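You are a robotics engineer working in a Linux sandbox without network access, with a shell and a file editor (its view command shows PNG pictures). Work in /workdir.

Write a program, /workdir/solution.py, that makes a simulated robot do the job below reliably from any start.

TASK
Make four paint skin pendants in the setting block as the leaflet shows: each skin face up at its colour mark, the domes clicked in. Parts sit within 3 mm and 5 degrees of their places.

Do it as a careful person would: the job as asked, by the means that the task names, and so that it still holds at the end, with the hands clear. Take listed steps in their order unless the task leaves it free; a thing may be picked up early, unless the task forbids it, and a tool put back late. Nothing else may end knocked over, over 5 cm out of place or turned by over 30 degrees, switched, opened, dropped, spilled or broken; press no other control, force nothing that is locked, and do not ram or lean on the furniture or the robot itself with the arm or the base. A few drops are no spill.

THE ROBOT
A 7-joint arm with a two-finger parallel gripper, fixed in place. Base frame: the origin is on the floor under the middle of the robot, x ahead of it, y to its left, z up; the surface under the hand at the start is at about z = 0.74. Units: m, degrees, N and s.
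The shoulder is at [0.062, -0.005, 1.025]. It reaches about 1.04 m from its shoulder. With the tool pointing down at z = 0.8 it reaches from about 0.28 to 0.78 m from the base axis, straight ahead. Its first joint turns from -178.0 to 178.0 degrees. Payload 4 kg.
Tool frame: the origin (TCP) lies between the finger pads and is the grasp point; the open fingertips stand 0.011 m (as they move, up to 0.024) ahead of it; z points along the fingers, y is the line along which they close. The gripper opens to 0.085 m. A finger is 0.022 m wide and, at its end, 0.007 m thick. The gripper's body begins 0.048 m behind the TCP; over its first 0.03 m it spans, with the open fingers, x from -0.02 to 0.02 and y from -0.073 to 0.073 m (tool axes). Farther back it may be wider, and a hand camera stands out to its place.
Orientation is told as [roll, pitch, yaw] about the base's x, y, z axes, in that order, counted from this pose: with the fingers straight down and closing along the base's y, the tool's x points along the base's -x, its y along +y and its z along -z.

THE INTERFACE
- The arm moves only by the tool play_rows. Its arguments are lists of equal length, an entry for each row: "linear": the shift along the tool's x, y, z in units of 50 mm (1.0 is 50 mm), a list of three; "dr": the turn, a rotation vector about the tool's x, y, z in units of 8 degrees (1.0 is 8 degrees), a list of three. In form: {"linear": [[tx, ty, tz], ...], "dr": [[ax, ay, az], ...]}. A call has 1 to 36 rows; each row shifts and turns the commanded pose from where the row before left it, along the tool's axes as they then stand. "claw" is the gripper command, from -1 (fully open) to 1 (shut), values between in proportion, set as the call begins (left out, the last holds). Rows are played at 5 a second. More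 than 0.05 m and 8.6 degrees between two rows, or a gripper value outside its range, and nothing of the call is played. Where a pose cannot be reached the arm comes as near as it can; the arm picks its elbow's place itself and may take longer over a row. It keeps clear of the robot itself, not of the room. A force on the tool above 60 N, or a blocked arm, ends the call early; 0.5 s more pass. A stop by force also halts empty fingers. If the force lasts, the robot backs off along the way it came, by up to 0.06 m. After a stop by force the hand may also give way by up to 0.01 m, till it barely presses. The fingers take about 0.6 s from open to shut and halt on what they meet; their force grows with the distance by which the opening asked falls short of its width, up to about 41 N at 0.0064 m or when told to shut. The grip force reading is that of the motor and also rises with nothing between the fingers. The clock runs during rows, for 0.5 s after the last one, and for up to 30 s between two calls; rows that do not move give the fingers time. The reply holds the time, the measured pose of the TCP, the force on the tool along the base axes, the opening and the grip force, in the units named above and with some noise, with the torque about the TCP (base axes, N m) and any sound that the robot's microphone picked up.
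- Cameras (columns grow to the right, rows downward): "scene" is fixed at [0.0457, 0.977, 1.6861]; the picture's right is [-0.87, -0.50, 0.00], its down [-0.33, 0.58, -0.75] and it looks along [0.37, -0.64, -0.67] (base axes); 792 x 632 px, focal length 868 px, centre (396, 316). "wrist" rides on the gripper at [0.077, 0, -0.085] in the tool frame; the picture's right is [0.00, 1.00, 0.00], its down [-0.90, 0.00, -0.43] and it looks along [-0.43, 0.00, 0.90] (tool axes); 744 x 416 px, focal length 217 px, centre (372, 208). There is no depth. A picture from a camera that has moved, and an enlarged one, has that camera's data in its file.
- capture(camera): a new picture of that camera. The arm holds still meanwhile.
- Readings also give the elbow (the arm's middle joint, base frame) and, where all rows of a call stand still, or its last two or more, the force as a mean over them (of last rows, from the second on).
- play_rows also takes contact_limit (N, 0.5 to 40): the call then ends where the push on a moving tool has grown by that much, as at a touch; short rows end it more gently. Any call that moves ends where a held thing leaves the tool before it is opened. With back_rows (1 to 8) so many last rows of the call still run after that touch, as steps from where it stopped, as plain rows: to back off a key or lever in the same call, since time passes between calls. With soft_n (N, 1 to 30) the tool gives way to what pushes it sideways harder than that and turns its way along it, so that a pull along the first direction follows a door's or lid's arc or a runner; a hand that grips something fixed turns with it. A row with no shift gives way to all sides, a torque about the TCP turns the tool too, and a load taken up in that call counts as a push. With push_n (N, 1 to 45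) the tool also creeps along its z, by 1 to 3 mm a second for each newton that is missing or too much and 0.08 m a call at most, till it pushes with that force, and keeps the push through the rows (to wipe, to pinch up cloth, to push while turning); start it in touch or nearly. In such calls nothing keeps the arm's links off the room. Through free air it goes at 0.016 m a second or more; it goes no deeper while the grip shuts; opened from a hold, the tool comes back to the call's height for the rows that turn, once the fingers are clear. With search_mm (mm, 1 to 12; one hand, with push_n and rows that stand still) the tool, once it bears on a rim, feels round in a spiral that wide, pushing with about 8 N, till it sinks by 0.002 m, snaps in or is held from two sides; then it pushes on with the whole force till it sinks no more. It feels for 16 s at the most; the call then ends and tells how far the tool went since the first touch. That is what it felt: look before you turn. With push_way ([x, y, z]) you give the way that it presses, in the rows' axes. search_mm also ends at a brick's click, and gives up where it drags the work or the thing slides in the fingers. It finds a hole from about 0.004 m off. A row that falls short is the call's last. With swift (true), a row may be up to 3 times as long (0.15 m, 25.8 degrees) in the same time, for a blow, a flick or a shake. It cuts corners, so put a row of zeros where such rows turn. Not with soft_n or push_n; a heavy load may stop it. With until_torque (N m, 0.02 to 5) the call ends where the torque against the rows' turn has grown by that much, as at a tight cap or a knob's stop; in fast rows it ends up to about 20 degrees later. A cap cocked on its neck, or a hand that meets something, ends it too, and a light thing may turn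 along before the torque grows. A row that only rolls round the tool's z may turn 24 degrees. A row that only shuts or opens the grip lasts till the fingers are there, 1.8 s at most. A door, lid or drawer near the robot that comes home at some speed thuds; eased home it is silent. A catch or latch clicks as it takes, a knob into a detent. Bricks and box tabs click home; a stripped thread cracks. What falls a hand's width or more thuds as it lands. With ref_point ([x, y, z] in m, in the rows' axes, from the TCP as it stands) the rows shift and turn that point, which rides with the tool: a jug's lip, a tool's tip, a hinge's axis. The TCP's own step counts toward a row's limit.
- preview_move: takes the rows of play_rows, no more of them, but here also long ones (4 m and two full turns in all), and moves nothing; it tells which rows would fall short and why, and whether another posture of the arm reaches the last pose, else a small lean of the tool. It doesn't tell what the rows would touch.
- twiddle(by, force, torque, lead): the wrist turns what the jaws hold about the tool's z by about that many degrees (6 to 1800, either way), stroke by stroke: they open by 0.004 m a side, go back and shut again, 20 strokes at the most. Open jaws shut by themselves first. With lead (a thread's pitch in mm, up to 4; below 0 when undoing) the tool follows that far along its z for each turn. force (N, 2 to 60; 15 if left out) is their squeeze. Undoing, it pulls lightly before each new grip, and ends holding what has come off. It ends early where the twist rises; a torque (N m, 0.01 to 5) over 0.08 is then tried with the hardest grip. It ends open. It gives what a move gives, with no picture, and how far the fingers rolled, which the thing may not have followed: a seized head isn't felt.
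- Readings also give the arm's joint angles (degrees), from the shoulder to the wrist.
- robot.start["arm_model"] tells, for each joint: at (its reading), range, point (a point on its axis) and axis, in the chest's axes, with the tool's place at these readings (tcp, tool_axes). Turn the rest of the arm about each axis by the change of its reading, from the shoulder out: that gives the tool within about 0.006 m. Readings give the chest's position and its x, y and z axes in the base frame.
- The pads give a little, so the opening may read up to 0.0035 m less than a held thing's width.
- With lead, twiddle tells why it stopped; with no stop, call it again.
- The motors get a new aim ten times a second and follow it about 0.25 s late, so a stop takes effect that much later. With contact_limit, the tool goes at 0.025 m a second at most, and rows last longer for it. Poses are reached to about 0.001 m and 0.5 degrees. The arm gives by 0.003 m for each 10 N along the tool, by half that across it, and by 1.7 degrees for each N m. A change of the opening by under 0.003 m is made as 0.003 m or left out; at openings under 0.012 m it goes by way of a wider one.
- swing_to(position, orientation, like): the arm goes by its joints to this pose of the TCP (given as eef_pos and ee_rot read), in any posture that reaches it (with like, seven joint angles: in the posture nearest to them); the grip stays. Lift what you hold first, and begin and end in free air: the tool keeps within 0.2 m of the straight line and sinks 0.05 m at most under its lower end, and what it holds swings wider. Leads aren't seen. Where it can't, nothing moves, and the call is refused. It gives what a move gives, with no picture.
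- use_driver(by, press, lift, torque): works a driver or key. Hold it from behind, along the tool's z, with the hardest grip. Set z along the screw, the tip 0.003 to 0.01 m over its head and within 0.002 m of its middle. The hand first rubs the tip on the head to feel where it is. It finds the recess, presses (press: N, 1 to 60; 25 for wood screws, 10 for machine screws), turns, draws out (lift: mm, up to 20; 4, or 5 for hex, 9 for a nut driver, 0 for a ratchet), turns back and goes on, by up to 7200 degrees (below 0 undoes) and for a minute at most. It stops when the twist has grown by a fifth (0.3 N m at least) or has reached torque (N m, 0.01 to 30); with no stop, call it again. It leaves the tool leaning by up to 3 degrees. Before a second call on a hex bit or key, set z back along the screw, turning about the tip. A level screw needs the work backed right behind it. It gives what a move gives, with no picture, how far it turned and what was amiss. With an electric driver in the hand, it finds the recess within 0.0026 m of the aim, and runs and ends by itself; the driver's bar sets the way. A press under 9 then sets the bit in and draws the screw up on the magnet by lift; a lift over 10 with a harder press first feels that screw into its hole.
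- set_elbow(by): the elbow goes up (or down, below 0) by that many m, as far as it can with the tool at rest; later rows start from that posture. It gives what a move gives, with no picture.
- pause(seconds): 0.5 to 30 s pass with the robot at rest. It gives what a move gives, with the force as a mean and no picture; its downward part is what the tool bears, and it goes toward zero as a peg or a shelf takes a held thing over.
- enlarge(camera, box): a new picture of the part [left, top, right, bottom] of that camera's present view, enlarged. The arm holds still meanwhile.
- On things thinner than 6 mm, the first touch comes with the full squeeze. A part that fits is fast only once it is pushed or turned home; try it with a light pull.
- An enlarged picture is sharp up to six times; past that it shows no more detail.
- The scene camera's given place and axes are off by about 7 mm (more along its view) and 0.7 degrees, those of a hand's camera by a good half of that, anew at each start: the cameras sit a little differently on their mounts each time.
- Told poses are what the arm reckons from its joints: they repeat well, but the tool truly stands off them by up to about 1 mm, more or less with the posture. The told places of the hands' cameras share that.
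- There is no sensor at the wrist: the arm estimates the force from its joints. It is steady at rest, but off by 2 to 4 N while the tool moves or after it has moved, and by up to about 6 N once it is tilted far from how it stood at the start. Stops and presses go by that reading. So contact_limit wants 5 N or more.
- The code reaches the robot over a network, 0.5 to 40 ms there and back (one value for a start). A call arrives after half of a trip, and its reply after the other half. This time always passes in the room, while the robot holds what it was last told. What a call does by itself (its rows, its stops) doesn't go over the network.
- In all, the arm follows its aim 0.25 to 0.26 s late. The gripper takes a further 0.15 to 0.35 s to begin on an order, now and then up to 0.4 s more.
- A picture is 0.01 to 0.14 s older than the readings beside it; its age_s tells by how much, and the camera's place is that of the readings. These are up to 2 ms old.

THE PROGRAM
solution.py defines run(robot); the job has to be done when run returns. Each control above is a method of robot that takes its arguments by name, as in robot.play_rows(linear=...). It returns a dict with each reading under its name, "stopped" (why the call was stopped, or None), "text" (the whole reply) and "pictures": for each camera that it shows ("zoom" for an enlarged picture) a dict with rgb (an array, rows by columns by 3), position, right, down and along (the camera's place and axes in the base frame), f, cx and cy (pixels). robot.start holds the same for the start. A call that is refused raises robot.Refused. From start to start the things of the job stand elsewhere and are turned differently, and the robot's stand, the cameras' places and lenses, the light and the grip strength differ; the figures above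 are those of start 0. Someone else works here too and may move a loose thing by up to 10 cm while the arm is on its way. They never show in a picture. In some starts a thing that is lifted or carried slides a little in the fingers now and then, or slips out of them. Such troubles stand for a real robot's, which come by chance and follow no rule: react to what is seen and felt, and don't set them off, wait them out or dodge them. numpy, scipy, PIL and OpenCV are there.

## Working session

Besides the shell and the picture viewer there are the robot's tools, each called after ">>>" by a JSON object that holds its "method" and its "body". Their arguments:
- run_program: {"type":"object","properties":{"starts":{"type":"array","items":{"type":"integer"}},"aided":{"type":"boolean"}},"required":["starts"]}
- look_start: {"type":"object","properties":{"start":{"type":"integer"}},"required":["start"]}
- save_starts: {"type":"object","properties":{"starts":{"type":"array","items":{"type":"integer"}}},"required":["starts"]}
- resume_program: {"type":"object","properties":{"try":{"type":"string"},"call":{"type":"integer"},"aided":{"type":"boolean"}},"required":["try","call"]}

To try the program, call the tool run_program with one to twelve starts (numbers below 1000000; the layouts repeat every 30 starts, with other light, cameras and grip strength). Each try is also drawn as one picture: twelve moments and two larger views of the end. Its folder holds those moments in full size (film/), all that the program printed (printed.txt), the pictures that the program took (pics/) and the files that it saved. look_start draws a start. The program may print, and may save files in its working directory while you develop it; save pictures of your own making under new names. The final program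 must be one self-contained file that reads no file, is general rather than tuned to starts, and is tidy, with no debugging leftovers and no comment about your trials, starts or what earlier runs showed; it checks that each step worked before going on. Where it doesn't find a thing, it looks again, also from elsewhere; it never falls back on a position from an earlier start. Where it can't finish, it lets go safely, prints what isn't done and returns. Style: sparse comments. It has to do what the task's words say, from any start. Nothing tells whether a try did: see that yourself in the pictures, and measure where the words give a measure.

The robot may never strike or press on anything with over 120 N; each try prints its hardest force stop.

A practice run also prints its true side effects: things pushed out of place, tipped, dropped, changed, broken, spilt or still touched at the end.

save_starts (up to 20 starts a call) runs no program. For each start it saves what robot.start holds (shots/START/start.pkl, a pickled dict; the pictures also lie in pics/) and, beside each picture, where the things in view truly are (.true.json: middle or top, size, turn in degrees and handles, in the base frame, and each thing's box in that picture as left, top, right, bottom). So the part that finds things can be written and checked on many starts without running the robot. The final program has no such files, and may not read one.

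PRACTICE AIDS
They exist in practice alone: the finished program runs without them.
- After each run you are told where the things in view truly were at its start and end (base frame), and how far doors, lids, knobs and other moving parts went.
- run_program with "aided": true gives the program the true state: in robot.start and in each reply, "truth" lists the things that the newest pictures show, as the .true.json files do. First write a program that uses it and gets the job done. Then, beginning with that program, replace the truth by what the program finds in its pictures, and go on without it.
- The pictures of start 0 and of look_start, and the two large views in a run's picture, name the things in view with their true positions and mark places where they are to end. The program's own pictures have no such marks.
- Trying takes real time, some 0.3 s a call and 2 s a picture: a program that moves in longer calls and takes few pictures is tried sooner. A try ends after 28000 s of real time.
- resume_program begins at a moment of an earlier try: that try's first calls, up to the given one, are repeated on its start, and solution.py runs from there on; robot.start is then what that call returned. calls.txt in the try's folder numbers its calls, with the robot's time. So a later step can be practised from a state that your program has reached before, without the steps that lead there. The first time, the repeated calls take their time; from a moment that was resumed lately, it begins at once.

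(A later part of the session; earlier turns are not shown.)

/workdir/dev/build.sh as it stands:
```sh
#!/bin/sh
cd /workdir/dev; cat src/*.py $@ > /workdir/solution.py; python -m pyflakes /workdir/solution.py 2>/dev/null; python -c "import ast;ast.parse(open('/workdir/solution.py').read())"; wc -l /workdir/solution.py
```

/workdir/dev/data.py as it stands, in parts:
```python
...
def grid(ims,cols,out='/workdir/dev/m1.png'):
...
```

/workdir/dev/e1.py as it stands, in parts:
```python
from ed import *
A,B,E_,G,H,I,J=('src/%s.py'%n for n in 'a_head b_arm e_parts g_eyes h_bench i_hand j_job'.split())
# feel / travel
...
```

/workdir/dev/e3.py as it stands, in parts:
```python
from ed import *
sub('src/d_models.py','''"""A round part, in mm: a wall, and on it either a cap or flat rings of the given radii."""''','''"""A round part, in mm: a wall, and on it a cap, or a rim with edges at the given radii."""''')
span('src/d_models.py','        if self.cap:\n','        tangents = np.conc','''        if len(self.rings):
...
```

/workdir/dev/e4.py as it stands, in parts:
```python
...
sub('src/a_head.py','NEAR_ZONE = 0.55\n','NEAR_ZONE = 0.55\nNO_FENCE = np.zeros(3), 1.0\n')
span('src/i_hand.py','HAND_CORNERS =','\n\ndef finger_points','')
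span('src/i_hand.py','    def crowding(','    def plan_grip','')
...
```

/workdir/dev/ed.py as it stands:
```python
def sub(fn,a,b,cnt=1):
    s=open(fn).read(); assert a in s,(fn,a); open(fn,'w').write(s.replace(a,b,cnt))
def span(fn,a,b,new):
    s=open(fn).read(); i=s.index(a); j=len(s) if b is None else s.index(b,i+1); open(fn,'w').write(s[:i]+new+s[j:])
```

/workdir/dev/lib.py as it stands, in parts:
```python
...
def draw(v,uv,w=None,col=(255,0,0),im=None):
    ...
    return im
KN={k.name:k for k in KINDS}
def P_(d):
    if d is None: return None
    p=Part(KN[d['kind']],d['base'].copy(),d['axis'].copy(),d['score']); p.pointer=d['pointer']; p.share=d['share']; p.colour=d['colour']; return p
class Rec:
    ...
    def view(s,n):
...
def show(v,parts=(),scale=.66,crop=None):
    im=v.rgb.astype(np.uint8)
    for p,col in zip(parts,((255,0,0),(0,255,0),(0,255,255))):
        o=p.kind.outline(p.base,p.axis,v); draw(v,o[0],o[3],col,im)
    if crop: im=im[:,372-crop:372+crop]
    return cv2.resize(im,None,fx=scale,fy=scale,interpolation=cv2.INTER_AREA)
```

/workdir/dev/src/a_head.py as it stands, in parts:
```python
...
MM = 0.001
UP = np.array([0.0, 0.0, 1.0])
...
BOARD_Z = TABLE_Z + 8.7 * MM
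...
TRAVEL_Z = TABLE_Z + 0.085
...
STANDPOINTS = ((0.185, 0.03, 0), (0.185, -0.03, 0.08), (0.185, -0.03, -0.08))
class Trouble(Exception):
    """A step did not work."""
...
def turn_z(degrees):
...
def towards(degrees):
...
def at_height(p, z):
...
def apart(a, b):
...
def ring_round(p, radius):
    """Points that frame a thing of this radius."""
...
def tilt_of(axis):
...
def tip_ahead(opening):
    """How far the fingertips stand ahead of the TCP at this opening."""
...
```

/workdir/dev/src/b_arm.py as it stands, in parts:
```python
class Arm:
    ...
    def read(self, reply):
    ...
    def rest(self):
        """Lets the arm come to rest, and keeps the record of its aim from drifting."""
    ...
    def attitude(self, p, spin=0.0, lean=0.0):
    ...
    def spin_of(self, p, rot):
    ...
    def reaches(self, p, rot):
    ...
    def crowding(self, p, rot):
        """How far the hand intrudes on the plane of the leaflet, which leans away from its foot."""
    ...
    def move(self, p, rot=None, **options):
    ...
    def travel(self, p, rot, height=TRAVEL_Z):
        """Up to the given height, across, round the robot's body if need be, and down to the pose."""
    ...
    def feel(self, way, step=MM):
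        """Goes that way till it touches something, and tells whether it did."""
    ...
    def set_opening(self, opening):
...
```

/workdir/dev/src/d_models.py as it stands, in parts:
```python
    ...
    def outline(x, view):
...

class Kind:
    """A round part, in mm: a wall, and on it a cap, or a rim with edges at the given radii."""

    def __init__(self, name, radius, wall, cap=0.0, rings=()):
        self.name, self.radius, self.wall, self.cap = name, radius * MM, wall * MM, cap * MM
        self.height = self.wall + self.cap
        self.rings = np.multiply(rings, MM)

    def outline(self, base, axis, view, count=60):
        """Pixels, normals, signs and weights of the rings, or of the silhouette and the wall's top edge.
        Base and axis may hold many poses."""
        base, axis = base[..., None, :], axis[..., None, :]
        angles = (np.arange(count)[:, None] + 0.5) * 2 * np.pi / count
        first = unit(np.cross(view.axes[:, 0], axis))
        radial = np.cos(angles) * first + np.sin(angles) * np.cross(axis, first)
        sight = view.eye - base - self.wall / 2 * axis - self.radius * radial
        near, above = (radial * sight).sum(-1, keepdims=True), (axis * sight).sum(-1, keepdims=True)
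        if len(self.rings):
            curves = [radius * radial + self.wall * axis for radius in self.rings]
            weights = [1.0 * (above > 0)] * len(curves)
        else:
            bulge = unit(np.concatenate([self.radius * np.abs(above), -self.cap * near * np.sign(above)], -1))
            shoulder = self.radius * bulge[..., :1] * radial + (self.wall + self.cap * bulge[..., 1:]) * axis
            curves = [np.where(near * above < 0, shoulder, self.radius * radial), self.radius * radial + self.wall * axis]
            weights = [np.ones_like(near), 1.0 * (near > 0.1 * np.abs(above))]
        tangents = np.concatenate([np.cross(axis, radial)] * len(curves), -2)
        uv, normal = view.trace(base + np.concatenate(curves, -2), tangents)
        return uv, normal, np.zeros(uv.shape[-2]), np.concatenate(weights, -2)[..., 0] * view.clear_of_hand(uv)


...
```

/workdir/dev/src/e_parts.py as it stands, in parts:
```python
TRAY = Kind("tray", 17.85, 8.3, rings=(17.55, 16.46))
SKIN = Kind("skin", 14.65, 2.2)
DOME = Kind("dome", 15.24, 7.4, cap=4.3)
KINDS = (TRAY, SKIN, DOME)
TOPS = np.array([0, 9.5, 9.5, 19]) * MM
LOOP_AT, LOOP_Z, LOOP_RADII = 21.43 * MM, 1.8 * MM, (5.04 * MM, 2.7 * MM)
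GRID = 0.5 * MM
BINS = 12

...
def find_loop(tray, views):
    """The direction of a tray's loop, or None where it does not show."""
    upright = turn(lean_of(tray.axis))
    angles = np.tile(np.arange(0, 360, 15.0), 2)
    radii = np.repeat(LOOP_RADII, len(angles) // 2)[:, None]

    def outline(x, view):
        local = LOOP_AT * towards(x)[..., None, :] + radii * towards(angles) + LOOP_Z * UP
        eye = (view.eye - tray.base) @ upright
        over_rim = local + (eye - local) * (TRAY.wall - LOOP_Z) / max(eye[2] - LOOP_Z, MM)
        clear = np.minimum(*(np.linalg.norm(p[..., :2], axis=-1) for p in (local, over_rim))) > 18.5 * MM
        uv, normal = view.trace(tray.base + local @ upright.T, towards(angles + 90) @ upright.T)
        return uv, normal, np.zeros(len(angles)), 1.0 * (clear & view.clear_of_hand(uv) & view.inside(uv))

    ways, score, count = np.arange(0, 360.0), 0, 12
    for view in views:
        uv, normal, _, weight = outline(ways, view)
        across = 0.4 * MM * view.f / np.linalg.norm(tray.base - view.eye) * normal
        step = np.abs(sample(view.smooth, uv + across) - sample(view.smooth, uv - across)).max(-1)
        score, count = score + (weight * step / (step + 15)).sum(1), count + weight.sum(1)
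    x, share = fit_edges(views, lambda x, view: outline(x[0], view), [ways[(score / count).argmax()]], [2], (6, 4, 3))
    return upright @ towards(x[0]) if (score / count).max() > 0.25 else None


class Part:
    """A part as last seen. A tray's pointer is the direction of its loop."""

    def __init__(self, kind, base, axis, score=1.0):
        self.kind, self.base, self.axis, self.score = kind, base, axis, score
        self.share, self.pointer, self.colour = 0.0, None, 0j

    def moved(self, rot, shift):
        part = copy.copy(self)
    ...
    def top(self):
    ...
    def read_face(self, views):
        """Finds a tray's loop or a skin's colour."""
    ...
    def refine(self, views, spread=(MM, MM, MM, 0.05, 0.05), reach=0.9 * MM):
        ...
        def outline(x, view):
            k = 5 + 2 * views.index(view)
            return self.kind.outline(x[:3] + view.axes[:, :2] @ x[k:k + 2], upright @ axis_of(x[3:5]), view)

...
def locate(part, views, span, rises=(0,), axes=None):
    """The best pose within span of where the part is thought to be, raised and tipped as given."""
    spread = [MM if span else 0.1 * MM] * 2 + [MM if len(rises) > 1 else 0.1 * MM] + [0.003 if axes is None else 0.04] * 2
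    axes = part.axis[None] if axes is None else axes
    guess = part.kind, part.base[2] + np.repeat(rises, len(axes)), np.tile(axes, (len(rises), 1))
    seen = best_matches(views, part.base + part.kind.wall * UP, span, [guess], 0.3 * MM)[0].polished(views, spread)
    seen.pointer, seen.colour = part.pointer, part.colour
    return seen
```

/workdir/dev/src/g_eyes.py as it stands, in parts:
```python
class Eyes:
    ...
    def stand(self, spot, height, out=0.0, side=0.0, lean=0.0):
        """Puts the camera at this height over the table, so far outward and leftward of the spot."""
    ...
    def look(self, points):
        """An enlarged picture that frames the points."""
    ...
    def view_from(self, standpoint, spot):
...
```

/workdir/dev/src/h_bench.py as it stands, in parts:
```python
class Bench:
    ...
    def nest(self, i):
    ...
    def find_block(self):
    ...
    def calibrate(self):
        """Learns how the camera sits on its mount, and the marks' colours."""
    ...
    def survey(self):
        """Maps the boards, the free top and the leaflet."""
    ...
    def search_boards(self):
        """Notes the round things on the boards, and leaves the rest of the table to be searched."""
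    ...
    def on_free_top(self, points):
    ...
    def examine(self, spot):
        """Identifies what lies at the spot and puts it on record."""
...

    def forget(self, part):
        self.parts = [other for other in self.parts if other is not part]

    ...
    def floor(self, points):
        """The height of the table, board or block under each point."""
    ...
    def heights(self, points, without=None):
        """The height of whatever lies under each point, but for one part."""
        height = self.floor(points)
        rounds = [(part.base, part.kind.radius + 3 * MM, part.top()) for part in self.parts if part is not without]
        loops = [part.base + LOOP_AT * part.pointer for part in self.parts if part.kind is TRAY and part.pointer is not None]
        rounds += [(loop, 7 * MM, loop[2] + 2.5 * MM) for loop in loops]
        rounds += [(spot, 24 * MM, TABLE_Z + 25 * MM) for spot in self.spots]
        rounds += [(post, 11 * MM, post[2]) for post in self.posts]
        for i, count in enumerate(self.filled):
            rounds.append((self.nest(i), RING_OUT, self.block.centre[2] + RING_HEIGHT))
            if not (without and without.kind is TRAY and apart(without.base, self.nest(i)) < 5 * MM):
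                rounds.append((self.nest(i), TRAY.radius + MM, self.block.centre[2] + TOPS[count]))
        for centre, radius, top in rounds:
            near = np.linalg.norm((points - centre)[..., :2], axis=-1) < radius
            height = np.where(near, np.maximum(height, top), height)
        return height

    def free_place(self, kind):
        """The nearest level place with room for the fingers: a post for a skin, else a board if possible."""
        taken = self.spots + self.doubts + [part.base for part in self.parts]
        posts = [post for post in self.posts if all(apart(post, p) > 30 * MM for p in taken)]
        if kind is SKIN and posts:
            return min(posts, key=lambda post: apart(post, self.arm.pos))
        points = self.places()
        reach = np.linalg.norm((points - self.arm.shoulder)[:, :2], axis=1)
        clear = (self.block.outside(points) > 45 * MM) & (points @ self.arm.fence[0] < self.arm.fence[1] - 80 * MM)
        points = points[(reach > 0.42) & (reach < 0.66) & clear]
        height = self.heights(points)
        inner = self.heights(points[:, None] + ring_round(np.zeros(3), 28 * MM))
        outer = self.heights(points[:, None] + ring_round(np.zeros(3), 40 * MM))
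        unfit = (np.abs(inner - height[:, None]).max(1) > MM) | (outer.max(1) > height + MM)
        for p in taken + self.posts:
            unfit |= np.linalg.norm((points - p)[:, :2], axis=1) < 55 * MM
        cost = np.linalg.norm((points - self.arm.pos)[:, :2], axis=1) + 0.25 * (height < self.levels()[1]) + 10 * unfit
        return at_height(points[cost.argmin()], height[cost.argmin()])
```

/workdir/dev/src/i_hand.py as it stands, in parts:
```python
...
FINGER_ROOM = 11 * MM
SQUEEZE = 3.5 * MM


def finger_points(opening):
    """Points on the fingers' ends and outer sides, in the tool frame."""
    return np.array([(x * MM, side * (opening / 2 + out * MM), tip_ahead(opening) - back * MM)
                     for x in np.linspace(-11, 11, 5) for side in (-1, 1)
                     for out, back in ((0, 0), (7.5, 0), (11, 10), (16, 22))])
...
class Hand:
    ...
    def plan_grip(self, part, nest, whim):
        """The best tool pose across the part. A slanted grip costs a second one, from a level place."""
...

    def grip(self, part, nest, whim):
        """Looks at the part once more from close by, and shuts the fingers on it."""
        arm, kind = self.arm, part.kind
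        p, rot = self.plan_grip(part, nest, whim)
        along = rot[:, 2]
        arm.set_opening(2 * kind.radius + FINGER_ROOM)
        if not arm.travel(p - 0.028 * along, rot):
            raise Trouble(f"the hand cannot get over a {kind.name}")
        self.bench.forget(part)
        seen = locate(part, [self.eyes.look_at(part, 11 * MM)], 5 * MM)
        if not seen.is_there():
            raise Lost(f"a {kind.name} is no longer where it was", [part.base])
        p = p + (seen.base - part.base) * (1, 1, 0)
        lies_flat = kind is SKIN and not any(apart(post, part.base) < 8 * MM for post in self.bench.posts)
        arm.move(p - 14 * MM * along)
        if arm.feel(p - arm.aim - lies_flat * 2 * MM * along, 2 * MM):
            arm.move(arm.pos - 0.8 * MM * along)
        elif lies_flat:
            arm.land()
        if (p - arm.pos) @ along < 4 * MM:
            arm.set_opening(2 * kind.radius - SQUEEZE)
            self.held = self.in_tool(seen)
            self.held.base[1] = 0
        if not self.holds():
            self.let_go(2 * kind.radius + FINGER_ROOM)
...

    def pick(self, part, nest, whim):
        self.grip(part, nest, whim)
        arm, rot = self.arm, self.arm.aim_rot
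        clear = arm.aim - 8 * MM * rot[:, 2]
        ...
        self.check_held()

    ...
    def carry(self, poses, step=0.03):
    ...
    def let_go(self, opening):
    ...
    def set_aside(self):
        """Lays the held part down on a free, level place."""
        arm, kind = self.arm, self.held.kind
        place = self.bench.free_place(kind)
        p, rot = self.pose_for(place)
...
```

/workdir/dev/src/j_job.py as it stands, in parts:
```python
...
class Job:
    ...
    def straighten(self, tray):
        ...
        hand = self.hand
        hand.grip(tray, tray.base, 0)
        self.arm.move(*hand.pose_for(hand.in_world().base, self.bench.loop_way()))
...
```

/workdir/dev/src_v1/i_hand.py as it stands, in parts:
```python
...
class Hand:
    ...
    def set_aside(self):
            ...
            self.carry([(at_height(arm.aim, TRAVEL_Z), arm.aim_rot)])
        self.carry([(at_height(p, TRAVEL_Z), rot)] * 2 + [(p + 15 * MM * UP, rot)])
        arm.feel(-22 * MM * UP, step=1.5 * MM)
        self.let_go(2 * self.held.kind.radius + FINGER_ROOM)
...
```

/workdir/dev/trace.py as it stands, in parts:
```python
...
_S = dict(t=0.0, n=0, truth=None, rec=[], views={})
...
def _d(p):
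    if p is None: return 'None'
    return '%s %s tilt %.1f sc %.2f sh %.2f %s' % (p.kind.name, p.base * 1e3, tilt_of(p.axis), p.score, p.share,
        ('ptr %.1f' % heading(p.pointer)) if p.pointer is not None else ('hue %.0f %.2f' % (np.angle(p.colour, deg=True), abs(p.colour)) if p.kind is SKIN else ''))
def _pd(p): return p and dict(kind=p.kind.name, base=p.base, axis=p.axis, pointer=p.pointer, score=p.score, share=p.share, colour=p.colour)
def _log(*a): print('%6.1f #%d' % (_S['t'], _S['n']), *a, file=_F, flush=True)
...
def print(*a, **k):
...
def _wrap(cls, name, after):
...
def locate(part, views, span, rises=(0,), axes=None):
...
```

View /workdir/dev/m1.png

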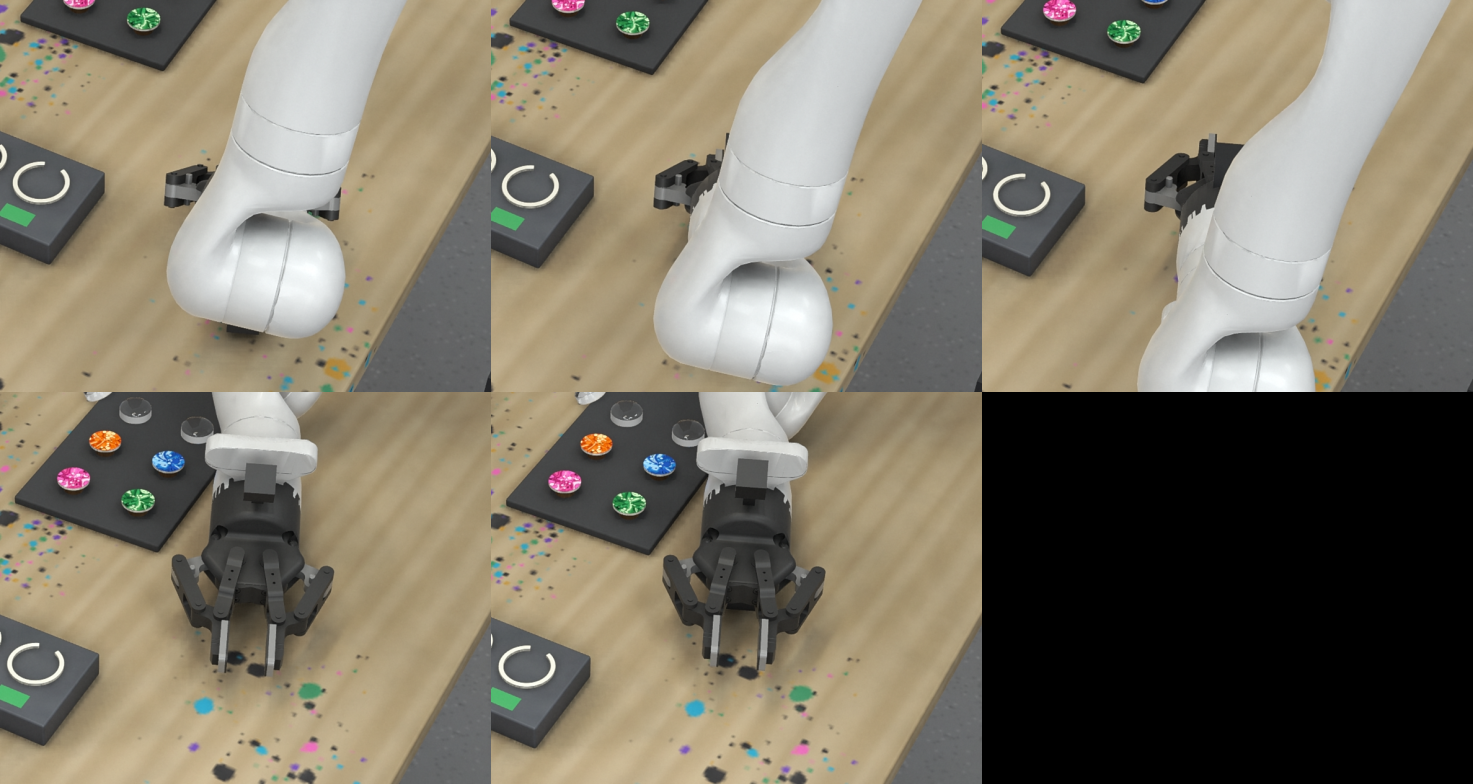

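```bash
cd /workdir/dev; cat > e2.py <<'E'
from ed import *
A,B,E_,G,H,I,J=('src/%s.py'%n for n in 'a_head b_arm e_parts g_eyes h_bench i_hand j_job'.split())
D='src/d_models.py'
sub(D,'''class Kind:
    """A round part, in mm: a wall, and on it a cap, or a rim with edges at the given radii."""

    def __init__(self, name, radius, wall, cap=0.0, rings=()):
        self.name, self.radius, self.wall, self.cap = name, radius * MM, wall * MM, cap * MM
''','''class Kind:
    """A round part, in mm: a wall, and on it a cap, or a rim with edges at the given radii.
    The shape of an upturned part names the kind that it is the back of."""

    def __init__(self, name, radius, wall, cap=0.0, rings=(), back_of=None):
        self.name, self.radius, self.wall, self.cap = name, radius * MM, wall * MM, cap * MM
        self.front = back_of or self
''')
import re,glob
for f in glob.glob('src/*.py'):
    s=open(f).read()
    if 'KINDS = (TRAY' in s: K=f
    if 'class Part' in s: P=f
print(K,P)
sub(K,'''KINDS = (TRAY, SKIN, DOME)
''','''KINDS = (TRAY, SKIN, DOME)
TRAY_BACK = Kind("tray", 17.85, 8.9, back_of=TRAY)
SKIN_BACK = Kind("skin", 14.65, 2.2, back_of=SKIN)
DOME_BACK = Kind("dome", 15.24, 7.4, back_of=DOME)
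''')
sub(P,'''    def __init__(self, kind, base, axis, score=1.0):
        self.kind, self.base, self.axis, self.score = kind, base, axis, score
        self.share, self.pointer, self.colour = 0.0, None, 0j
''','''    def __init__(self, shape, base, axis, score=1.0):
        self.shape, self.kind, self.base, self.axis, self.score = shape, shape.front, base, axis, score
        self.share, self.pointer, self.colour = 0.0, None, 0j

    def upturned(self):
        return self.shape is not self.kind
''')
sub(P,'return self.kind.outline(x[:3]','return self.shape.outline(x[:3]')
sub(P,'guess = part.kind, part.base[2]','guess = part.shape, part.base[2]')
sub(P,'''    radii = np.repeat(LOOP_RADII, len(angles) // 2)[:, None]
''','''    radii = np.repeat(LOOP_RADII, len(angles) // 2)[:, None]
    height = tray.shape.wall if tray.upturned() else LOOP_Z
''')
sub(P,'towards(angles) + LOOP_Z * UP','towards(angles) + height * UP')
sub(P,'(TRAY.wall - LOOP_Z) / max(eye[2] - LOOP_Z, MM)','(tray.shape.wall - height) / max(eye[2] - height, MM)')
sub(H,'rounds += [(loop, 7 * MM, loop[2] + 2.5 * MM) for loop in loops]','rounds += loops')
sub(H,'loops = [part.base + LOOP_AT * part.pointer for part in self.parts if part.kind is TRAY and part.pointer is not None]',
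'''loops = [(part.base + LOOP_AT * part.pointer, 7 * MM, part.top() if part.upturned() else
                  (part.base + LOOP_AT * part.pointer)[2] + 2.5 * MM) for part in self.parts if part.pointer is not None]''')
sub(I,'''SQUEEZE = 3.5 * MM
''','''SQUEEZE = 3.5 * MM
LOW_LEAN, TIPPING_LEAN = 65.0, -53.0
HULL = np.array([(x, y, z) for z, low, high, half in ((-20, -15, 15, 50), (-48, -22, 22, 70), (-65, -35, 35, 65),
                                                      (-85, -53, 85, 50), (-100, -53, 95, 30), (-130, -53, 70, 45),
                                                      (-160, -53, 70, 45), (-200, -53, 53, 45), (-280, -53, 53, 45))
                 for x in (low, high) for y in np.linspace(-half, half, 7)]) * MM
''')
span(I,'    def grip(self, part, nest, whim):','        self.bench.forget(part)','''    def grip(self, part, p, rot):
        """Looks at the part once more from close by, and shuts the fingers on it."""
        arm, kind = self.arm, part.kind
        along = rot[:, 2] if tilt_of(-rot[:, 2]) < 45 else -UP
        arm.set_opening(2 * kind.radius + FINGER_ROOM)
        if not arm.travel(p - 0.028 * along, rot):
            raise Trouble(f"the hand cannot get over a {kind.name}")
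''')
sub(I,'''        self.grip(part, nest, whim)
''','''        self.grip(part, *self.plan_grip(part, nest, whim))
''')
sub(J,'hand.grip(tray, tray.base, 0)','hand.grip(tray, *hand.plan_grip(tray, tray.base, 0))')
sub(I,'''        lies_flat = kind is SKIN and not any(apart(post, part.base) < 8 * MM for post in self.bench.posts)
''','''        lies_flat = self.bench.lies_flat(part)
''')
sub(H,'''    def forget(self, part):
''','''    def lies_flat(self, part):
        """Whether it is a skin with no post under it."""
        return part.kind is SKIN and not any(apart(post, part.base) < 8 * MM for post in self.posts)

    def forget(self, part):
''')
sub(H,'def free_place(self, kind):','def free_place(self, on_post=False):')
sub(H,'The nearest level place with room for the fingers: a post for a skin, else a board if possible.','The nearest level place with room for the fingers: a post if asked for, else a board if possible.')
sub(H,'if kind is SKIN and posts:','if on_post and posts:')
sub(I,'self.bench.free_place(kind)','self.bench.free_place(kind is SKIN)')
s=open(I).read().rstrip('\n')
s+='''

    def laid_over(self, part, centre, in_tool, lean):
        """A pose with the hand leaning far over, camera up if the lean is above 0, that has the point in_tool
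        at the centre; None where there is no room for that."""
        arm, bench, options = self.arm, self.bench, []
        for way in np.arange(-120, 121, 15.0):
            rot = turn_z(way) @ arm.attitude(centre, 0, lean)
            p = centre - rot @ in_tool
            hull, fingers = (p + points @ rot.T for points in (HULL, finger_points(2 * part.kind.radius + FINGER_ROOM)))
            if (arm.reaches(p, rot) and arm.reaches(at_height(p, TRAVEL_Z), rot) and not arm.crowding(p, rot)
                    and bench.on_free_top(hull).all() and (hull[:, 2] > bench.heights(hull, part) + 2 * MM).all()
                    and (fingers[:, 2] > bench.heights(fingers, part)).all()):
                options.append((abs(way - arm.spin_of(arm.pos, arm.rot)) + 90 * self.chance.random(), p, rot))
        return min(options, key=lambda option: option[0])[1:] if options else None

    def turn_over(self, part):
        """Takes a level part from low at one side, swings it over and lets it tip onto its other face.
        Tells whether there was room for that."""
        arm, bench, width = self.arm, self.bench, 2 * part.kind.radius
        middle = part.base + part.shape.wall / 2 * UP
        lean, depth = np.radians(LOW_LEAN), 7 * MM
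        above = middle[2] - bench.floor(middle) - 1.5 * MM
        in_tool = np.array([(above - depth * np.cos(lean)) / np.sin(lean) - 11 * MM, 0, tip_ahead(width) - depth])
        in_tool[0] = np.clip(in_tool[0], -11 * MM, 0)
        pose = self.laid_over(part, middle, in_tool, LOW_LEAN)
        if pose is None or tilt_of(part.axis) > 3 or bench.lies_flat(part):
            return False
        self.grip(part, *pose)
        self.carry([(at_height(arm.aim, TRAVEL_Z), arm.aim_rot)], 0.015)
        place = bench.free_place()
        pose = self.laid_over(part, place + 19 * MM * UP, in_tool, TIPPING_LEAN)
        if pose is None:
            raise Trouble(f"there is no room to turn a {part.kind.name} over")
        p, rot = pose
        self.carry([(at_height(p, TRAVEL_Z), rot), (p + 20 * MM * UP, rot)])
        arm.feel(-30 * MM * UP, 1.5 * MM)
        arm.move(arm.pos + MM * UP)
        self.let_go(width + FINGER_ROOM)
        bench.look_for([place])
        return True
'''
open(I,'w').write(s)
E
python e2.py
cat > x4.py <<'E'

_wrap(Hand, 'laid_over', lambda s, r, part, c, it, lean: 'None' if r is None else '%s spin %.0f in_tool %s' % (r[0] * 1e3, s.arm.spin_of(*r), it * 1e3))
BACK = {TRAY: TRAY_BACK, SKIN: SKIN_BACK, DOME: DOME_BACK}
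def _exp(self):
    b, h, arm, eyes = self.bench, self.hand, self.arm, self.eyes
    b.find_block(); b.calibrate(); b.survey(); b.search_boards()
    while b.spots: b.examine(b.spots.pop())
    fp = b.free_place; last = {}
    def free_place(*a):
        last['p'] = fp(*a); return last['p']
    b.free_place = free_place
    look_for = b.look_for; b.look_for = lambda way: None
    def by_truth(kind):
        eyes.stand(last['p'], 0.27, -0.02); arm.rest(); eyes.look(ring_round(last['p'], 0.07))
        T = _S['truth']; T = T['things'] if isinstance(T, dict) else T
        t = min((t for t in T if {TRAY: 'tray', SKIN: 'disc', DOME: 'dome'}[kind] in t['name'] and 'board' not in t['name']), key=lambda t: apart(t['centre'], last['p']))
        _log('TRUTH', t, 'from place', (np.array(t['centre']) - last['p']) * 1e3)
        c = np.array(t['centre']); floor = float(b.floor(c)); up = t['tilt'] > 90
        if kind is SKIN and t['centre'][2] > floor + 6 * MM: floor = min(b.posts, key=lambda p: apart(p, c))[2]
        views = [eyes.view_from(s, at_height(c, max(floor, BOARD_Z))) for s in STANDPOINTS]
        shape = BACK[kind] if up else kind
        part = locate(Part(shape, at_height(c, floor + (3.2 * MM if shape is DOME_BACK else 0)), UP), views, 6 * MM).read_face(views)
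        _S['rec'].append(dict(who='sample', views=[v.no for v in views], truth=t, floor=floor, result=_pd(part)))
        _log('sample', _d(part))
        b.parts.append(part)
        return part
    for kind in (DOME, TRAY, SKIN):
        try:
            part = min((p for p in b.parts if p.kind is kind and tilt_of(p.axis) < 2), key=lambda p: np.linalg.norm(p.base[:2]))
            for k in range(4):
                if not h.turn_over(part):
                    _log('relocate')
                    h.pick(part, b.nest(0), 0)
                    ex = b.examine; b.examine = lambda s: None
                    h.set_aside(); b.examine = ex
                part = by_truth(kind)
        except Trouble as t:
            print('trouble', t)
            if h.held: h.let_go(45 * MM)
Job.work = _exp
E
sed -i 's/def _pd(p): return p and dict(kind=p.kind.name,/def _pd(p): return p and dict(kind=p.kind.name, up=p.upturned(),/; s/% (p.kind.name, p.base \* 1e3, tilt_of/% (p.kind.name + "-back" * p.upturned(), p.base * 1e3, tilt_of/' trace.py
./build.sh trace.py x4.py
```

```text
src/e_parts.py src/e_parts.py
1686 /workdir/solution.py
```

>>> {"method": "run_program", "body": {"starts": [0], "aided": true}}

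```text
start 0: the program ran to its end; ended at 266 s after 242 calls; force stops 0; side effects: none; picture: runs/022_start0/film.png
truly, at the start (base frame, m): setting block middle [0.618, 0.243, 0.753], turned -179.0 degrees; pendant tray middle [0.531, 0.358, 0.752], turned -64.0 degrees; pink paint skin disc middle [0.626, 0.014, 0.76], turned -87.0 degrees; pendant tray middle [0.672, 0.351, 0.754], turned 156.0 degrees; blue paint skin disc middle [0.564, -0.051, 0.76], turned -87.0 degrees; pendant tray middle [0.658, 0.441, 0.754], turned -149.0 degrees; orange paint skin disc middle [0.629, -0.048, 0.76], turned -87.0 degrees; pendant tray middle [0.614, 0.533, 0.751], turned -108.0 degrees; green paint skin disc middle [0.561, 0.011, 0.76], turned -87.0 degrees; clear dome middle [0.567, -0.114, 0.755], turned -87.0 degrees; clear dome middle [0.593, -0.209, 0.753], turned 169.0 degrees; clear dome middle [0.632, -0.111, 0.755], turned -87.0 degrees; clear dome middle [0.682, -0.127, 0.753], turned 104.0 degrees; paint skin board middle [0.6, -0.078, 0.749], turned -87.0 degrees
truly, at the end (base frame, m): setting block middle [0.618, 0.243, 0.753], turned -179.0 degrees; pendant tray middle [0.531, 0.358, 0.752], turned -64.0 degrees; pink paint skin disc middle [0.626, 0.014, 0.76], turned -87.0 degrees; pendant tray middle [0.671, 0.35, 0.754], turned 150.0 degrees; blue paint skin disc middle [0.564, -0.051, 0.76], turned -87.0 degrees; pendant tray middle [0.658, 0.441, 0.754], turned -149.0 degrees; orange paint skin disc middle [0.629, -0.048, 0.76], turned -87.0 degrees; pendant tray middle [0.614, 0.533, 0.751], turned -108.0 degrees; green paint skin disc middle [0.55, -0.116, 0.757], turned 147.0 degrees; clear dome middle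 [0.568, -0.115, 0.755], turned -97.0 degrees; clear dome middle [0.593, -0.209, 0.753], turned 169.0 degrees; clear dome middle [0.632, -0.111, 0.755], turned -87.0 degrees; clear dome middle [0.682, -0.127, 0.753], turned 104.0 degrees; paint skin board middle [0.6, -0.078, 0.749], turned -87.0 degrees; pair of blue shorts middle [0.883, -0.233, 0.773], its own corners (two of the hem, then the upper outer ends) [[0.929, -0.244, 0.741], [0.92, -0.114, 0.741], [0.816, -0.115, 0.746], [0.79, -0.263, 0.742]], the middle of its top edge [0.863, -0.158, 0.741], 18% lying open; pendant leaflet middle [0.877, 0.133, 0.873], turned -91.0 degrees
209 trouble there is no room to turn a dome over
223 trouble there is no room to turn a tray over
265 trouble a skin is no longer where it was
266 Not done: pendant 1 lacks tray, skin, dome, click, last look
266 Not done: pendant 2 lacks tray, skin, dome, click, last look
266 Not done: pendant 3 lacks tray, skin, dome, click, last look
266 Not done: pendant 4 lacks tray, skin, dome, click, last look
266 end, 242 calls, real 116 s
```

```bash
cd /workdir/dev; awk '{n=substr($2,2)+0; if(n>=150) print}' ../runs/022_start0/trace.txt | grep -v "  check_held" | cut -c1-230
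```

```text
 155.9 #155 identify [625.   14.1] -> skin [625.2  12.5 757.5] tilt 0.7 sc 0.47 sh 0.97 hue -27 0.44
 167.8 #164 identify [609.1 532.1] -> tray [609.9 531.  744.9] tilt 19.9 sc 0.73 sh 0.88 ptr -15.8
 176.6 #173 identify [526.1 354.7] -> tray [528.5 354.2 745.3] tilt 20.7 sc 0.65 sh 0.87 ptr 28.8
 188.0 #182 identify [672.5 353.1] -> tray [673.  353.2 748.2] tilt 0.5 sc 0.75 sh 0.93 ptr -113.8
 196.2 #191 identify [653.5 442.1] -> tray [655.8 443.1 748.5] tilt 0.3 sc 0.75 sh 0.94 ptr -59.3
 196.2 #191 laid_over [ 556.8 -120.3  769.1] spin 46 in_tool [-11.    0.   16.5]
 203.8 #195   grip dome [ 566.8 -114.1  748.6] tilt 0.2 sc 0.67 sh 0.86  d [1.4 0.6 0.1] dt 0.2
 209.3 #199 free_place [ 557.5 -116.4  748.8]
 209.3 #199 laid_over None
 209.3 #199 >>> trouble there is no room to turn a dome over
 209.3 #199 let_go at [ 566.8 -114.5  805. ] spin 46 lean 64.8
 211.6 #201 laid_over [663.4 355.7 769.1] spin -46 in_tool [-11.   0.  16.]
 217.8 #205   grip tray [674.6 354.3 748.2] tilt 0.0 sc 0.83 sh 0.95 ptr -113.8 d [1.6 1.1 0. ] dt 0.0
 223.3 #209 free_place [605.5 363.6 748.8]
 223.3 #209 laid_over None
 223.3 #209 >>> trouble there is no room to turn a tray over
 223.3 #209 let_go at [675.  353.1 805.1] spin -46 lean 65.0
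 225.4 #211 laid_over [550.8  18.8 770.2] spin -46 in_tool [-4.9  0.  16.6]
 230.3 #215   grip skin [561.8   9.5 757.7] tilt 0.0 sc 0.54 sh 1.00 hue 131 0.38 d [ 1.5 -0.5 -0. ] dt 0.0
 235.6 #219 free_place [ 557.5 -116.4  748.8]
 235.6 #219 laid_over [ 562.4 -131.8  773.8] spin -58 in_tool [-4.9  0.  16.6]
 243.1 #221    ! stopped in row 12:  [ 561.6 -131.8  783.6] [-0.6, 1.3, 2.8] 0.0288
 243.8 #222 let_go at [ 556.1 -114.5  779. ] spin -58 lean 53.0
 252.9 #228 TRUTH {'name': 'green paint skin disc', 'centre': [0.55, -0.116, 0.757], 'size': [0.029, 0.029, 0.002], 'yaw': 147.0, 'tilt': 149, 'foot_top_z': [0.746, 0.769]} from place [-7.5  0.4  8.2]
 259.8 #237   by_truth skin-back [ 548.2 -116.3  757.7] tilt 0.2 sc 0.38 sh 0.35 hue 0 0.00 d [-1.8 -0.3 -0.1] dt 0.2
 259.8 #237 sample skin-back [ 548.2 -116.3  757.7] tilt 0.2 sc 0.38 sh 0.35 hue 44 0.09
 259.8 #237 laid_over [ 537.3 -123.2  770.2] spin 46 in_tool [-4.9  0.  16.6]
 259.8 #237 relocate
 259.8 #237 plan_grip skin lean 0 slant 0 spin -2 h -2.0
 264.9 #241   grip skin-back [ 547.5 -116.1  757.6] tilt 0.2 sc 0.30 sh 0.36 hue 44 0.09 d [-0.7  0.2 -0.1] dt 0.4
 264.9 #241 >>> trouble a skin is no longer where it was
 266.2 #242 >>> Not done: pendant 1 lacks tray, skin, dome, click, last look
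 266.2 #242 >>> Not done: pendant 2 lacks tray, skin, dome, click, last look
 266.2 #242 >>> Not done: pendant 3 lacks tray, skin, dome, click, last look
 266.2 #242 >>> Not done: pendant 4 lacks tray, skin, dome, click, last look
 266.2 #242 >>> end, 242 calls, real 116 s
```

```bash
cd /workdir/dev; python - <<'E'
from ed import *
I='src/i_hand.py'
sub(I,'np.radians(LOW_LEAN), 7 * MM','np.radians(LOW_LEAN), 5 * MM')
sub(I,'place + 19 * MM * UP','place + 24 * MM * UP')
sub(I,'(p + 20 * MM * UP, rot)])\n        arm.feel(-30 * MM','(p + 15 * MM * UP, rot)])\n        arm.feel(-30 * MM')
E
./build.sh trace.py x4.py
```

```text
1686 /workdir/solution.py
```

>>> {"method": "run_program", "body": {"starts": [0], "aided": true}}

```text
start 0: the program ran to its end; ended at 526 s after 411 calls; force stops 0; side effects: none; picture: runs/023_start0/film.png
truly, at the start (base frame, m): setting block middle [0.618, 0.243, 0.753], turned -179.0 degrees; pendant tray middle [0.531, 0.358, 0.752], turned -64.0 degrees; pink paint skin disc middle [0.626, 0.014, 0.76], turned -87.0 degrees; pendant tray middle [0.672, 0.351, 0.754], turned 156.0 degrees; blue paint skin disc middle [0.564, -0.051, 0.76], turned -87.0 degrees; pendant tray middle [0.658, 0.441, 0.754], turned -149.0 degrees; orange paint skin disc middle [0.629, -0.048, 0.76], turned -87.0 degrees; pendant tray middle [0.614, 0.533, 0.751], turned -108.0 degrees; green paint skin disc middle [0.561, 0.011, 0.76], turned -87.0 degrees; clear dome middle [0.567, -0.114, 0.755], turned -87.0 degrees; clear dome middle [0.593, -0.209, 0.753], turned 169.0 degrees; clear dome middle [0.632, -0.111, 0.755], turned -87.0 degrees; clear dome middle [0.682, -0.127, 0.753], turned 104.0 degrees; paint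 skin board middle [0.6, -0.078, 0.749], turned -87.0 degrees
truly, at the end (base frame, m): setting block middle [0.618, 0.243, 0.753], turned -179.0 degrees; pendant tray middle [0.531, 0.358, 0.752], turned -64.0 degrees; pink paint skin disc middle [0.626, 0.014, 0.76], turned -87.0 degrees; pendant tray middle [0.561, 0.402, 0.754], turned 108.0 degrees; blue paint skin disc middle [0.564, -0.051, 0.76], turned -87.0 degrees; pendant tray middle [0.658, 0.441, 0.754], turned -149.0 degrees; orange paint skin disc middle [0.629, -0.048, 0.76], turned -87.0 degrees; pendant tray middle [0.614, 0.533, 0.751], turned -108.0 degrees; green paint skin disc middle [0.561, 0.012, 0.76], turned -86.0 degrees; clear dome middle [0.563, -0.125, 0.755], turned 28.0 degrees; clear dome middle [0.593, -0.209, 0.753], turned 169.0 degrees; clear dome middle [0.632, -0.111, 0.755], turned -87.0 degrees; clear dome middle [0.682, -0.127, 0.753], turned 104.0 degrees; paint skin board middle [0.6, -0.078, 0.749], turned -87.0 degrees; pendant leaflet middle [0.877, 0.133, 0.873], turned -91.0 degrees; pendant tray board middle [0.608, 0.429, 0.744], turned -89.0 degrees
523 trouble there is no room to turn a skin over
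526 Not done: pendant 1 lacks tray, skin, dome, click, last look
526 Not done: pendant 2 lacks tray, skin, dome, click, last look
526 Not done: pendant 3 lacks tray, skin, dome, click, last look
526 Not done: pendant 4 lacks tray, skin, dome, click, last look
526 end, 411 calls, real 198 s
```

```bash
cd /workdir/dev; awk '{n=substr($2,2)+0; if(n>=191) print}' ../runs/023_start0/trace.txt | grep -v "  check_held\|by_truth\|Not done" | sed "s/'size.*'yaw'/yaw/; s/'foot_top_z'//" | cut -c1-170
```

```text
 201.6 #191 identify [654.5 443. ] -> tray [656.  443.  748.4] tilt 0.5 sc 0.75 sh 0.91 ptr -59.3
 201.6 #191 laid_over [ 555.3 -121.4  769.8] spin 46 in_tool [-11.    0.   18.5]
 209.7 #195   grip dome [ 567.  -114.1  748.3] tilt 0.0 sc 0.68 sh 0.89  d [ 1.5  0.7 -0. ] dt 0.0
 215.3 #199 free_place [ 557.5 -116.5  748.8]
 215.3 #199 laid_over [551.2 -96.1 775.1] spin 118 in_tool [-11.    0.   18.5]
 224.6 #201    ! stopped in row 17:  [551.3 -97.2 772.2] [1.3, 2.1, 1.9] 0.03
 225.3 #202 let_go at [ 559.2 -122.3  772.4] spin 118 lean 53.1
 236.1 #208 TRUTH {'name': 'clear dome', 'centre': [0.554, -0.106, 0.755], yaw: 44.0, 'tilt': 180, : [0.749, 0.762]} from place [-3.5 10.5  6.2]
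 242.8 #217 sample dome-back [ 553.6 -105.7  752.1] tilt 0.0 sc 0.73 sh 0.95 
 242.8 #217 laid_over [ 544.5 -116.   770.2] spin 61 in_tool [-7.2  0.  18.5]
 249.6 #221   grip dome-back [ 553.8 -107.   752.1] tilt 0.2 sc 0.78 sh 0.77  d [ 0.2 -1.3 -0. ] dt 0.2
 255.2 #225 free_place [ 557.5 -116.5  748.8]
 255.2 #225 laid_over [551.8 -98.2 778.1] spin 118 in_tool [-7.2  0.  18.5]
 265.1 #227    ! stopped in row 19:  [551.7 -99.3 771.6] [-0.5, 1.3, 4.5] 0.0304
 265.8 #228 let_go at [ 558.1 -122.7  768.6] spin 118 lean 53.0
 276.1 #234 TRUTH {'name': 'clear dome', 'centre': [0.552, -0.107, 0.755], yaw: -60.0, 'tilt': 0, : [0.749, 0.762]} from place [-5.5  9.5  6.2]
 283.0 #243 sample dome [ 551.5 -106.8  748.7] tilt 0.1 sc 0.77 sh 0.88 
 283.0 #243 laid_over [ 541.3 -113.4  770.2] spin 46 in_tool [-11.    0.   18.5]
 290.0 #247   grip dome [ 553.4 -106.8  748.7] tilt 0.1 sc 0.70 sh 0.95  d [ 2.  -0.1 -0. ] dt 0.0
 295.5 #251 free_place [ 557.5 -116.5  748.8]
 295.5 #251 laid_over [551.2 -96.1 775.1] spin 118 in_tool [-11.    0.   18.5]
 304.9 #253    ! stopped in row 17:  [551.3 -96.8 772. ] [0.1, 1.8, 1.8] 0.03
 305.6 #254 let_go at [ 558.  -121.8  771.3] spin 118 lean 53.0
 315.7 #260 TRUTH {'name': 'clear dome', 'centre': [0.554, -0.104, 0.755], yaw: 30.0, 'tilt': 180, : [0.749, 0.762]} from place [-3.5 12.5  6.2]
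 322.6 #269 sample dome-back [ 553.3 -103.9  752.1] tilt 0.0 sc 0.74 sh 0.96 
 322.6 #269 laid_over [545.7 -92.6 770.2] spin -46 in_tool [-7.3  0.  18.5]
 328.6 #273   grip dome-back [ 553.4 -103.4  751.9] tilt 0.2 sc 0.81 sh 0.77  d [ 0.2  0.5 -0.2] dt 0.2
 334.4 #277 free_place [ 557.5 -116.5  748.8]
 334.4 #277 laid_over [ 563.2 -134.7  778.1] spin -58 in_tool [-7.3  0.  18.5]
 343.1 #279    ! stopped in row 19:  [ 563.3 -133.7  772.1] [-2.0, 1.9, 3.4] 0.0304
 343.8 #280 let_go at [ 556.3 -111.1  769.6] spin -58 lean 52.9
 352.9 #286 TRUTH {'name': 'clear dome', 'centre': [0.563, -0.125, 0.755], yaw: 28.0, 'tilt': 0, : [0.749, 0.762]} from place [ 5.5 -8.5  6.2]
 359.8 #295 sample dome [ 561.2 -125.7  748.7] tilt 0.1 sc 0.77 sh 0.89 
 359.8 #295 laid_over None
 359.8 #295 relocate
 359.8 #295 plan_grip tray lean 0 slant 0 spin -143 h 4.2
 366.2 #299   grip tray [673.6 354.6 748.4] tilt 0.2 sc 0.77 sh 0.93 ptr -113.8 d [0.6 1.3 0.1] dt 0.2
 373.1 #305 check_held base [ 0.6  0.  27.4] axis [ 0.2 -0.2] gap 35.7 ptr 1.4
 373.1 #305 free_place [605.5 363.5 748.8]
 379.3 #307    ! stopped in row 17:  [606.  364.2 775.8] [0.3, 1.4, 1.5] 0.0357
 379.3 #307 let_go at [606.1 363.6 748.4] spin -123 lean 0.3
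 388.2 #313 TRUTH {'name': 'pendant tray', 'centre': [0.606, 0.36, 0.754], yaw: 180.0, 'tilt': 0, : [0.749, 0.758]} from place [ 0.5 -3.5  5.2]
 394.9 #322 sample tray [605.5 362.5 748.7] tilt 0.2 sc 0.81 sh 0.93 ptr -90.2
 394.9 #322 laid_over [594.8 367.7 770. ] spin -61 in_tool [-10.5   0.   18. ]
 401.2 #326   grip tray [607.4 362.4 748.7] tilt 0.2 sc 0.82 sh 0.86 ptr -90.2 d [ 1.9 -0.1  0. ] dt 0.0
 406.9 #330 free_place [605.5 363.5 748.8]
 406.9 #330 laid_over [593.9 380.7 775.2] spin 88 in_tool [-10.5   0.   18. ]
 416.1 #332    ! stopped in row 16:  [594.6 380.2 771.7] [0.0, 1.2, 3.8] 0.0357
 416.9 #333 let_go at [608.7 358.6 771.5] spin 88 lean 52.9
 426.4 #339 TRUTH {'name': 'pendant tray', 'centre': [0.604, 0.379, 0.754], yaw: 78.0, 'tilt': 180, : [0.749, 0.758]} from place [-1.5 15.5  5.2]
 433.3 #348 sample tray-back [599.  378.6 748.7] tilt 0.1 sc 0.44 sh 0.51 ptr -12.0
 433.3 #348 laid_over [587.  377.4 770. ] spin -31 in_tool [-10.1   0.   18. ]
 439.4 #352   grip tray-back [599.9 378.9 748.8] tilt 0.3 sc 0.56 sh 0.68 ptr -12.0 d [0.9 0.3 0.1] dt 0.2
 444.9 #356 free_place [589.5 379.5 748.8]
 444.9 #356 laid_over [577.5 396.1 775.5] spin 88 in_tool [-10.1   0.   18. ]
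 454.0 #358    ! stopped in row 14:  [577.6 395.5 776.7] [1.0, 2.9, 3.0] 0.0353
 454.7 #359 let_go at [591.8 375.5 776.3] spin 88 lean 52.9
 463.9 #365 TRUTH {'name': 'pendant tray', 'centre': [0.579, 0.388, 0.754], yaw: -112.0, 'tilt': 0, : [0.749, 0.758]} from place [-10.5   8.5   5.2]
 470.8 #374 sample tray [575.1 389.1 748.7] tilt 0.1 sc 0.79 sh 0.91 ptr -21.5
 470.8 #374 laid_over [563.3 387.5 770. ] spin -31 in_tool [-10.5   0.   18. ]
 476.8 #378   grip tray [577.  390.5 748.8] tilt 0.1 sc 0.81 sh 0.99 ptr -21.5 d [1.9 1.3 0.1] dt 0.0
 481.9 #382 free_place [573.5 395.5 748.8]
 481.9 #382 laid_over [554.3 403.3 775.3] spin 118 in_tool [-10.5   0.   18. ]
 492.1 #384    ! stopped in row 18:  [554.4 403.7 771.4] [-0.1, 0.7, 1.2] 0.0357
 492.8 #385 let_go at [576.9 394.4 771.2] spin 119 lean 52.8
 502.9 #391 TRUTH {'name': 'pendant tray', 'centre': [0.561, 0.402, 0.754], yaw: 108.0, 'tilt': 180, : [0.749, 0.758]} from place [-12.5   6.5   5.2]
 509.6 #400 sample tray-back [556.4 399.3 748.5] tilt 0.2 sc 0.45 sh 0.53 ptr 18.2
 509.6 #400 laid_over [549.2  20.2 770.2] spin -46 in_tool [-4.3  0.  18.6]
 517.3 #404   grip skin [562.4   9.8 757.5] tilt 0.1 sc 0.51 sh 0.85 hue 131 0.38 d [ 2.3 -0.   0.1] dt 0.1
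 522.6 #408 free_place [557.5  91.5 740.1]
 522.6 #408 laid_over None
 522.6 #408 >>> trouble there is no room to turn a skin over
 522.6 #408 let_go at [562.8  10.  812.5] spin -46 lean 64.6
 525.9 #411 >>> end, 411 calls, real 198 s
```

```bash
cd /workdir/dev; python - <<'E'
from ed import *
sub('lib.py',"KN={k.name:k for k in KINDS}","KN={k.name:k for k in KINDS}; KB={'tray':TRAY_BACK,'skin':SKIN_BACK,'dome':DOME_BACK}")
sub('lib.py',"Part(KN[d['kind']]","Part((KB if d.get('up') else KN)[d['kind']]")
sub('lib.py',"p.kind.outline","p.shape.outline")
E
cat > t1.py <<'E'
from lib import *
ims=[]
S=[(R,e) for R in (Rec('023_start0'),Rec('022_start0')) for e in R.rec if e['who']=='sample' and e['result']['up']]
for R,e in [S[0],S[2],S[4]]:
    p=P_(e['result'])
    for n in e['views']:
        v=R.view(n); v.rgb=np.clip(v.rgb*1.3,0,255); im=v.rgb.astype(np.uint8); o=p.shape.outline(p.base,p.axis,v,24); draw(v,o[0],o[3],(255,0,0),im)
        ims.append(cv2.resize(im[60:356,372-180:372+180],None,fx=1.3,fy=1.3,interpolation=cv2.INTER_CUBIC))
grid(ims,3)
E
python t1.py
```

```text
(no output)
```

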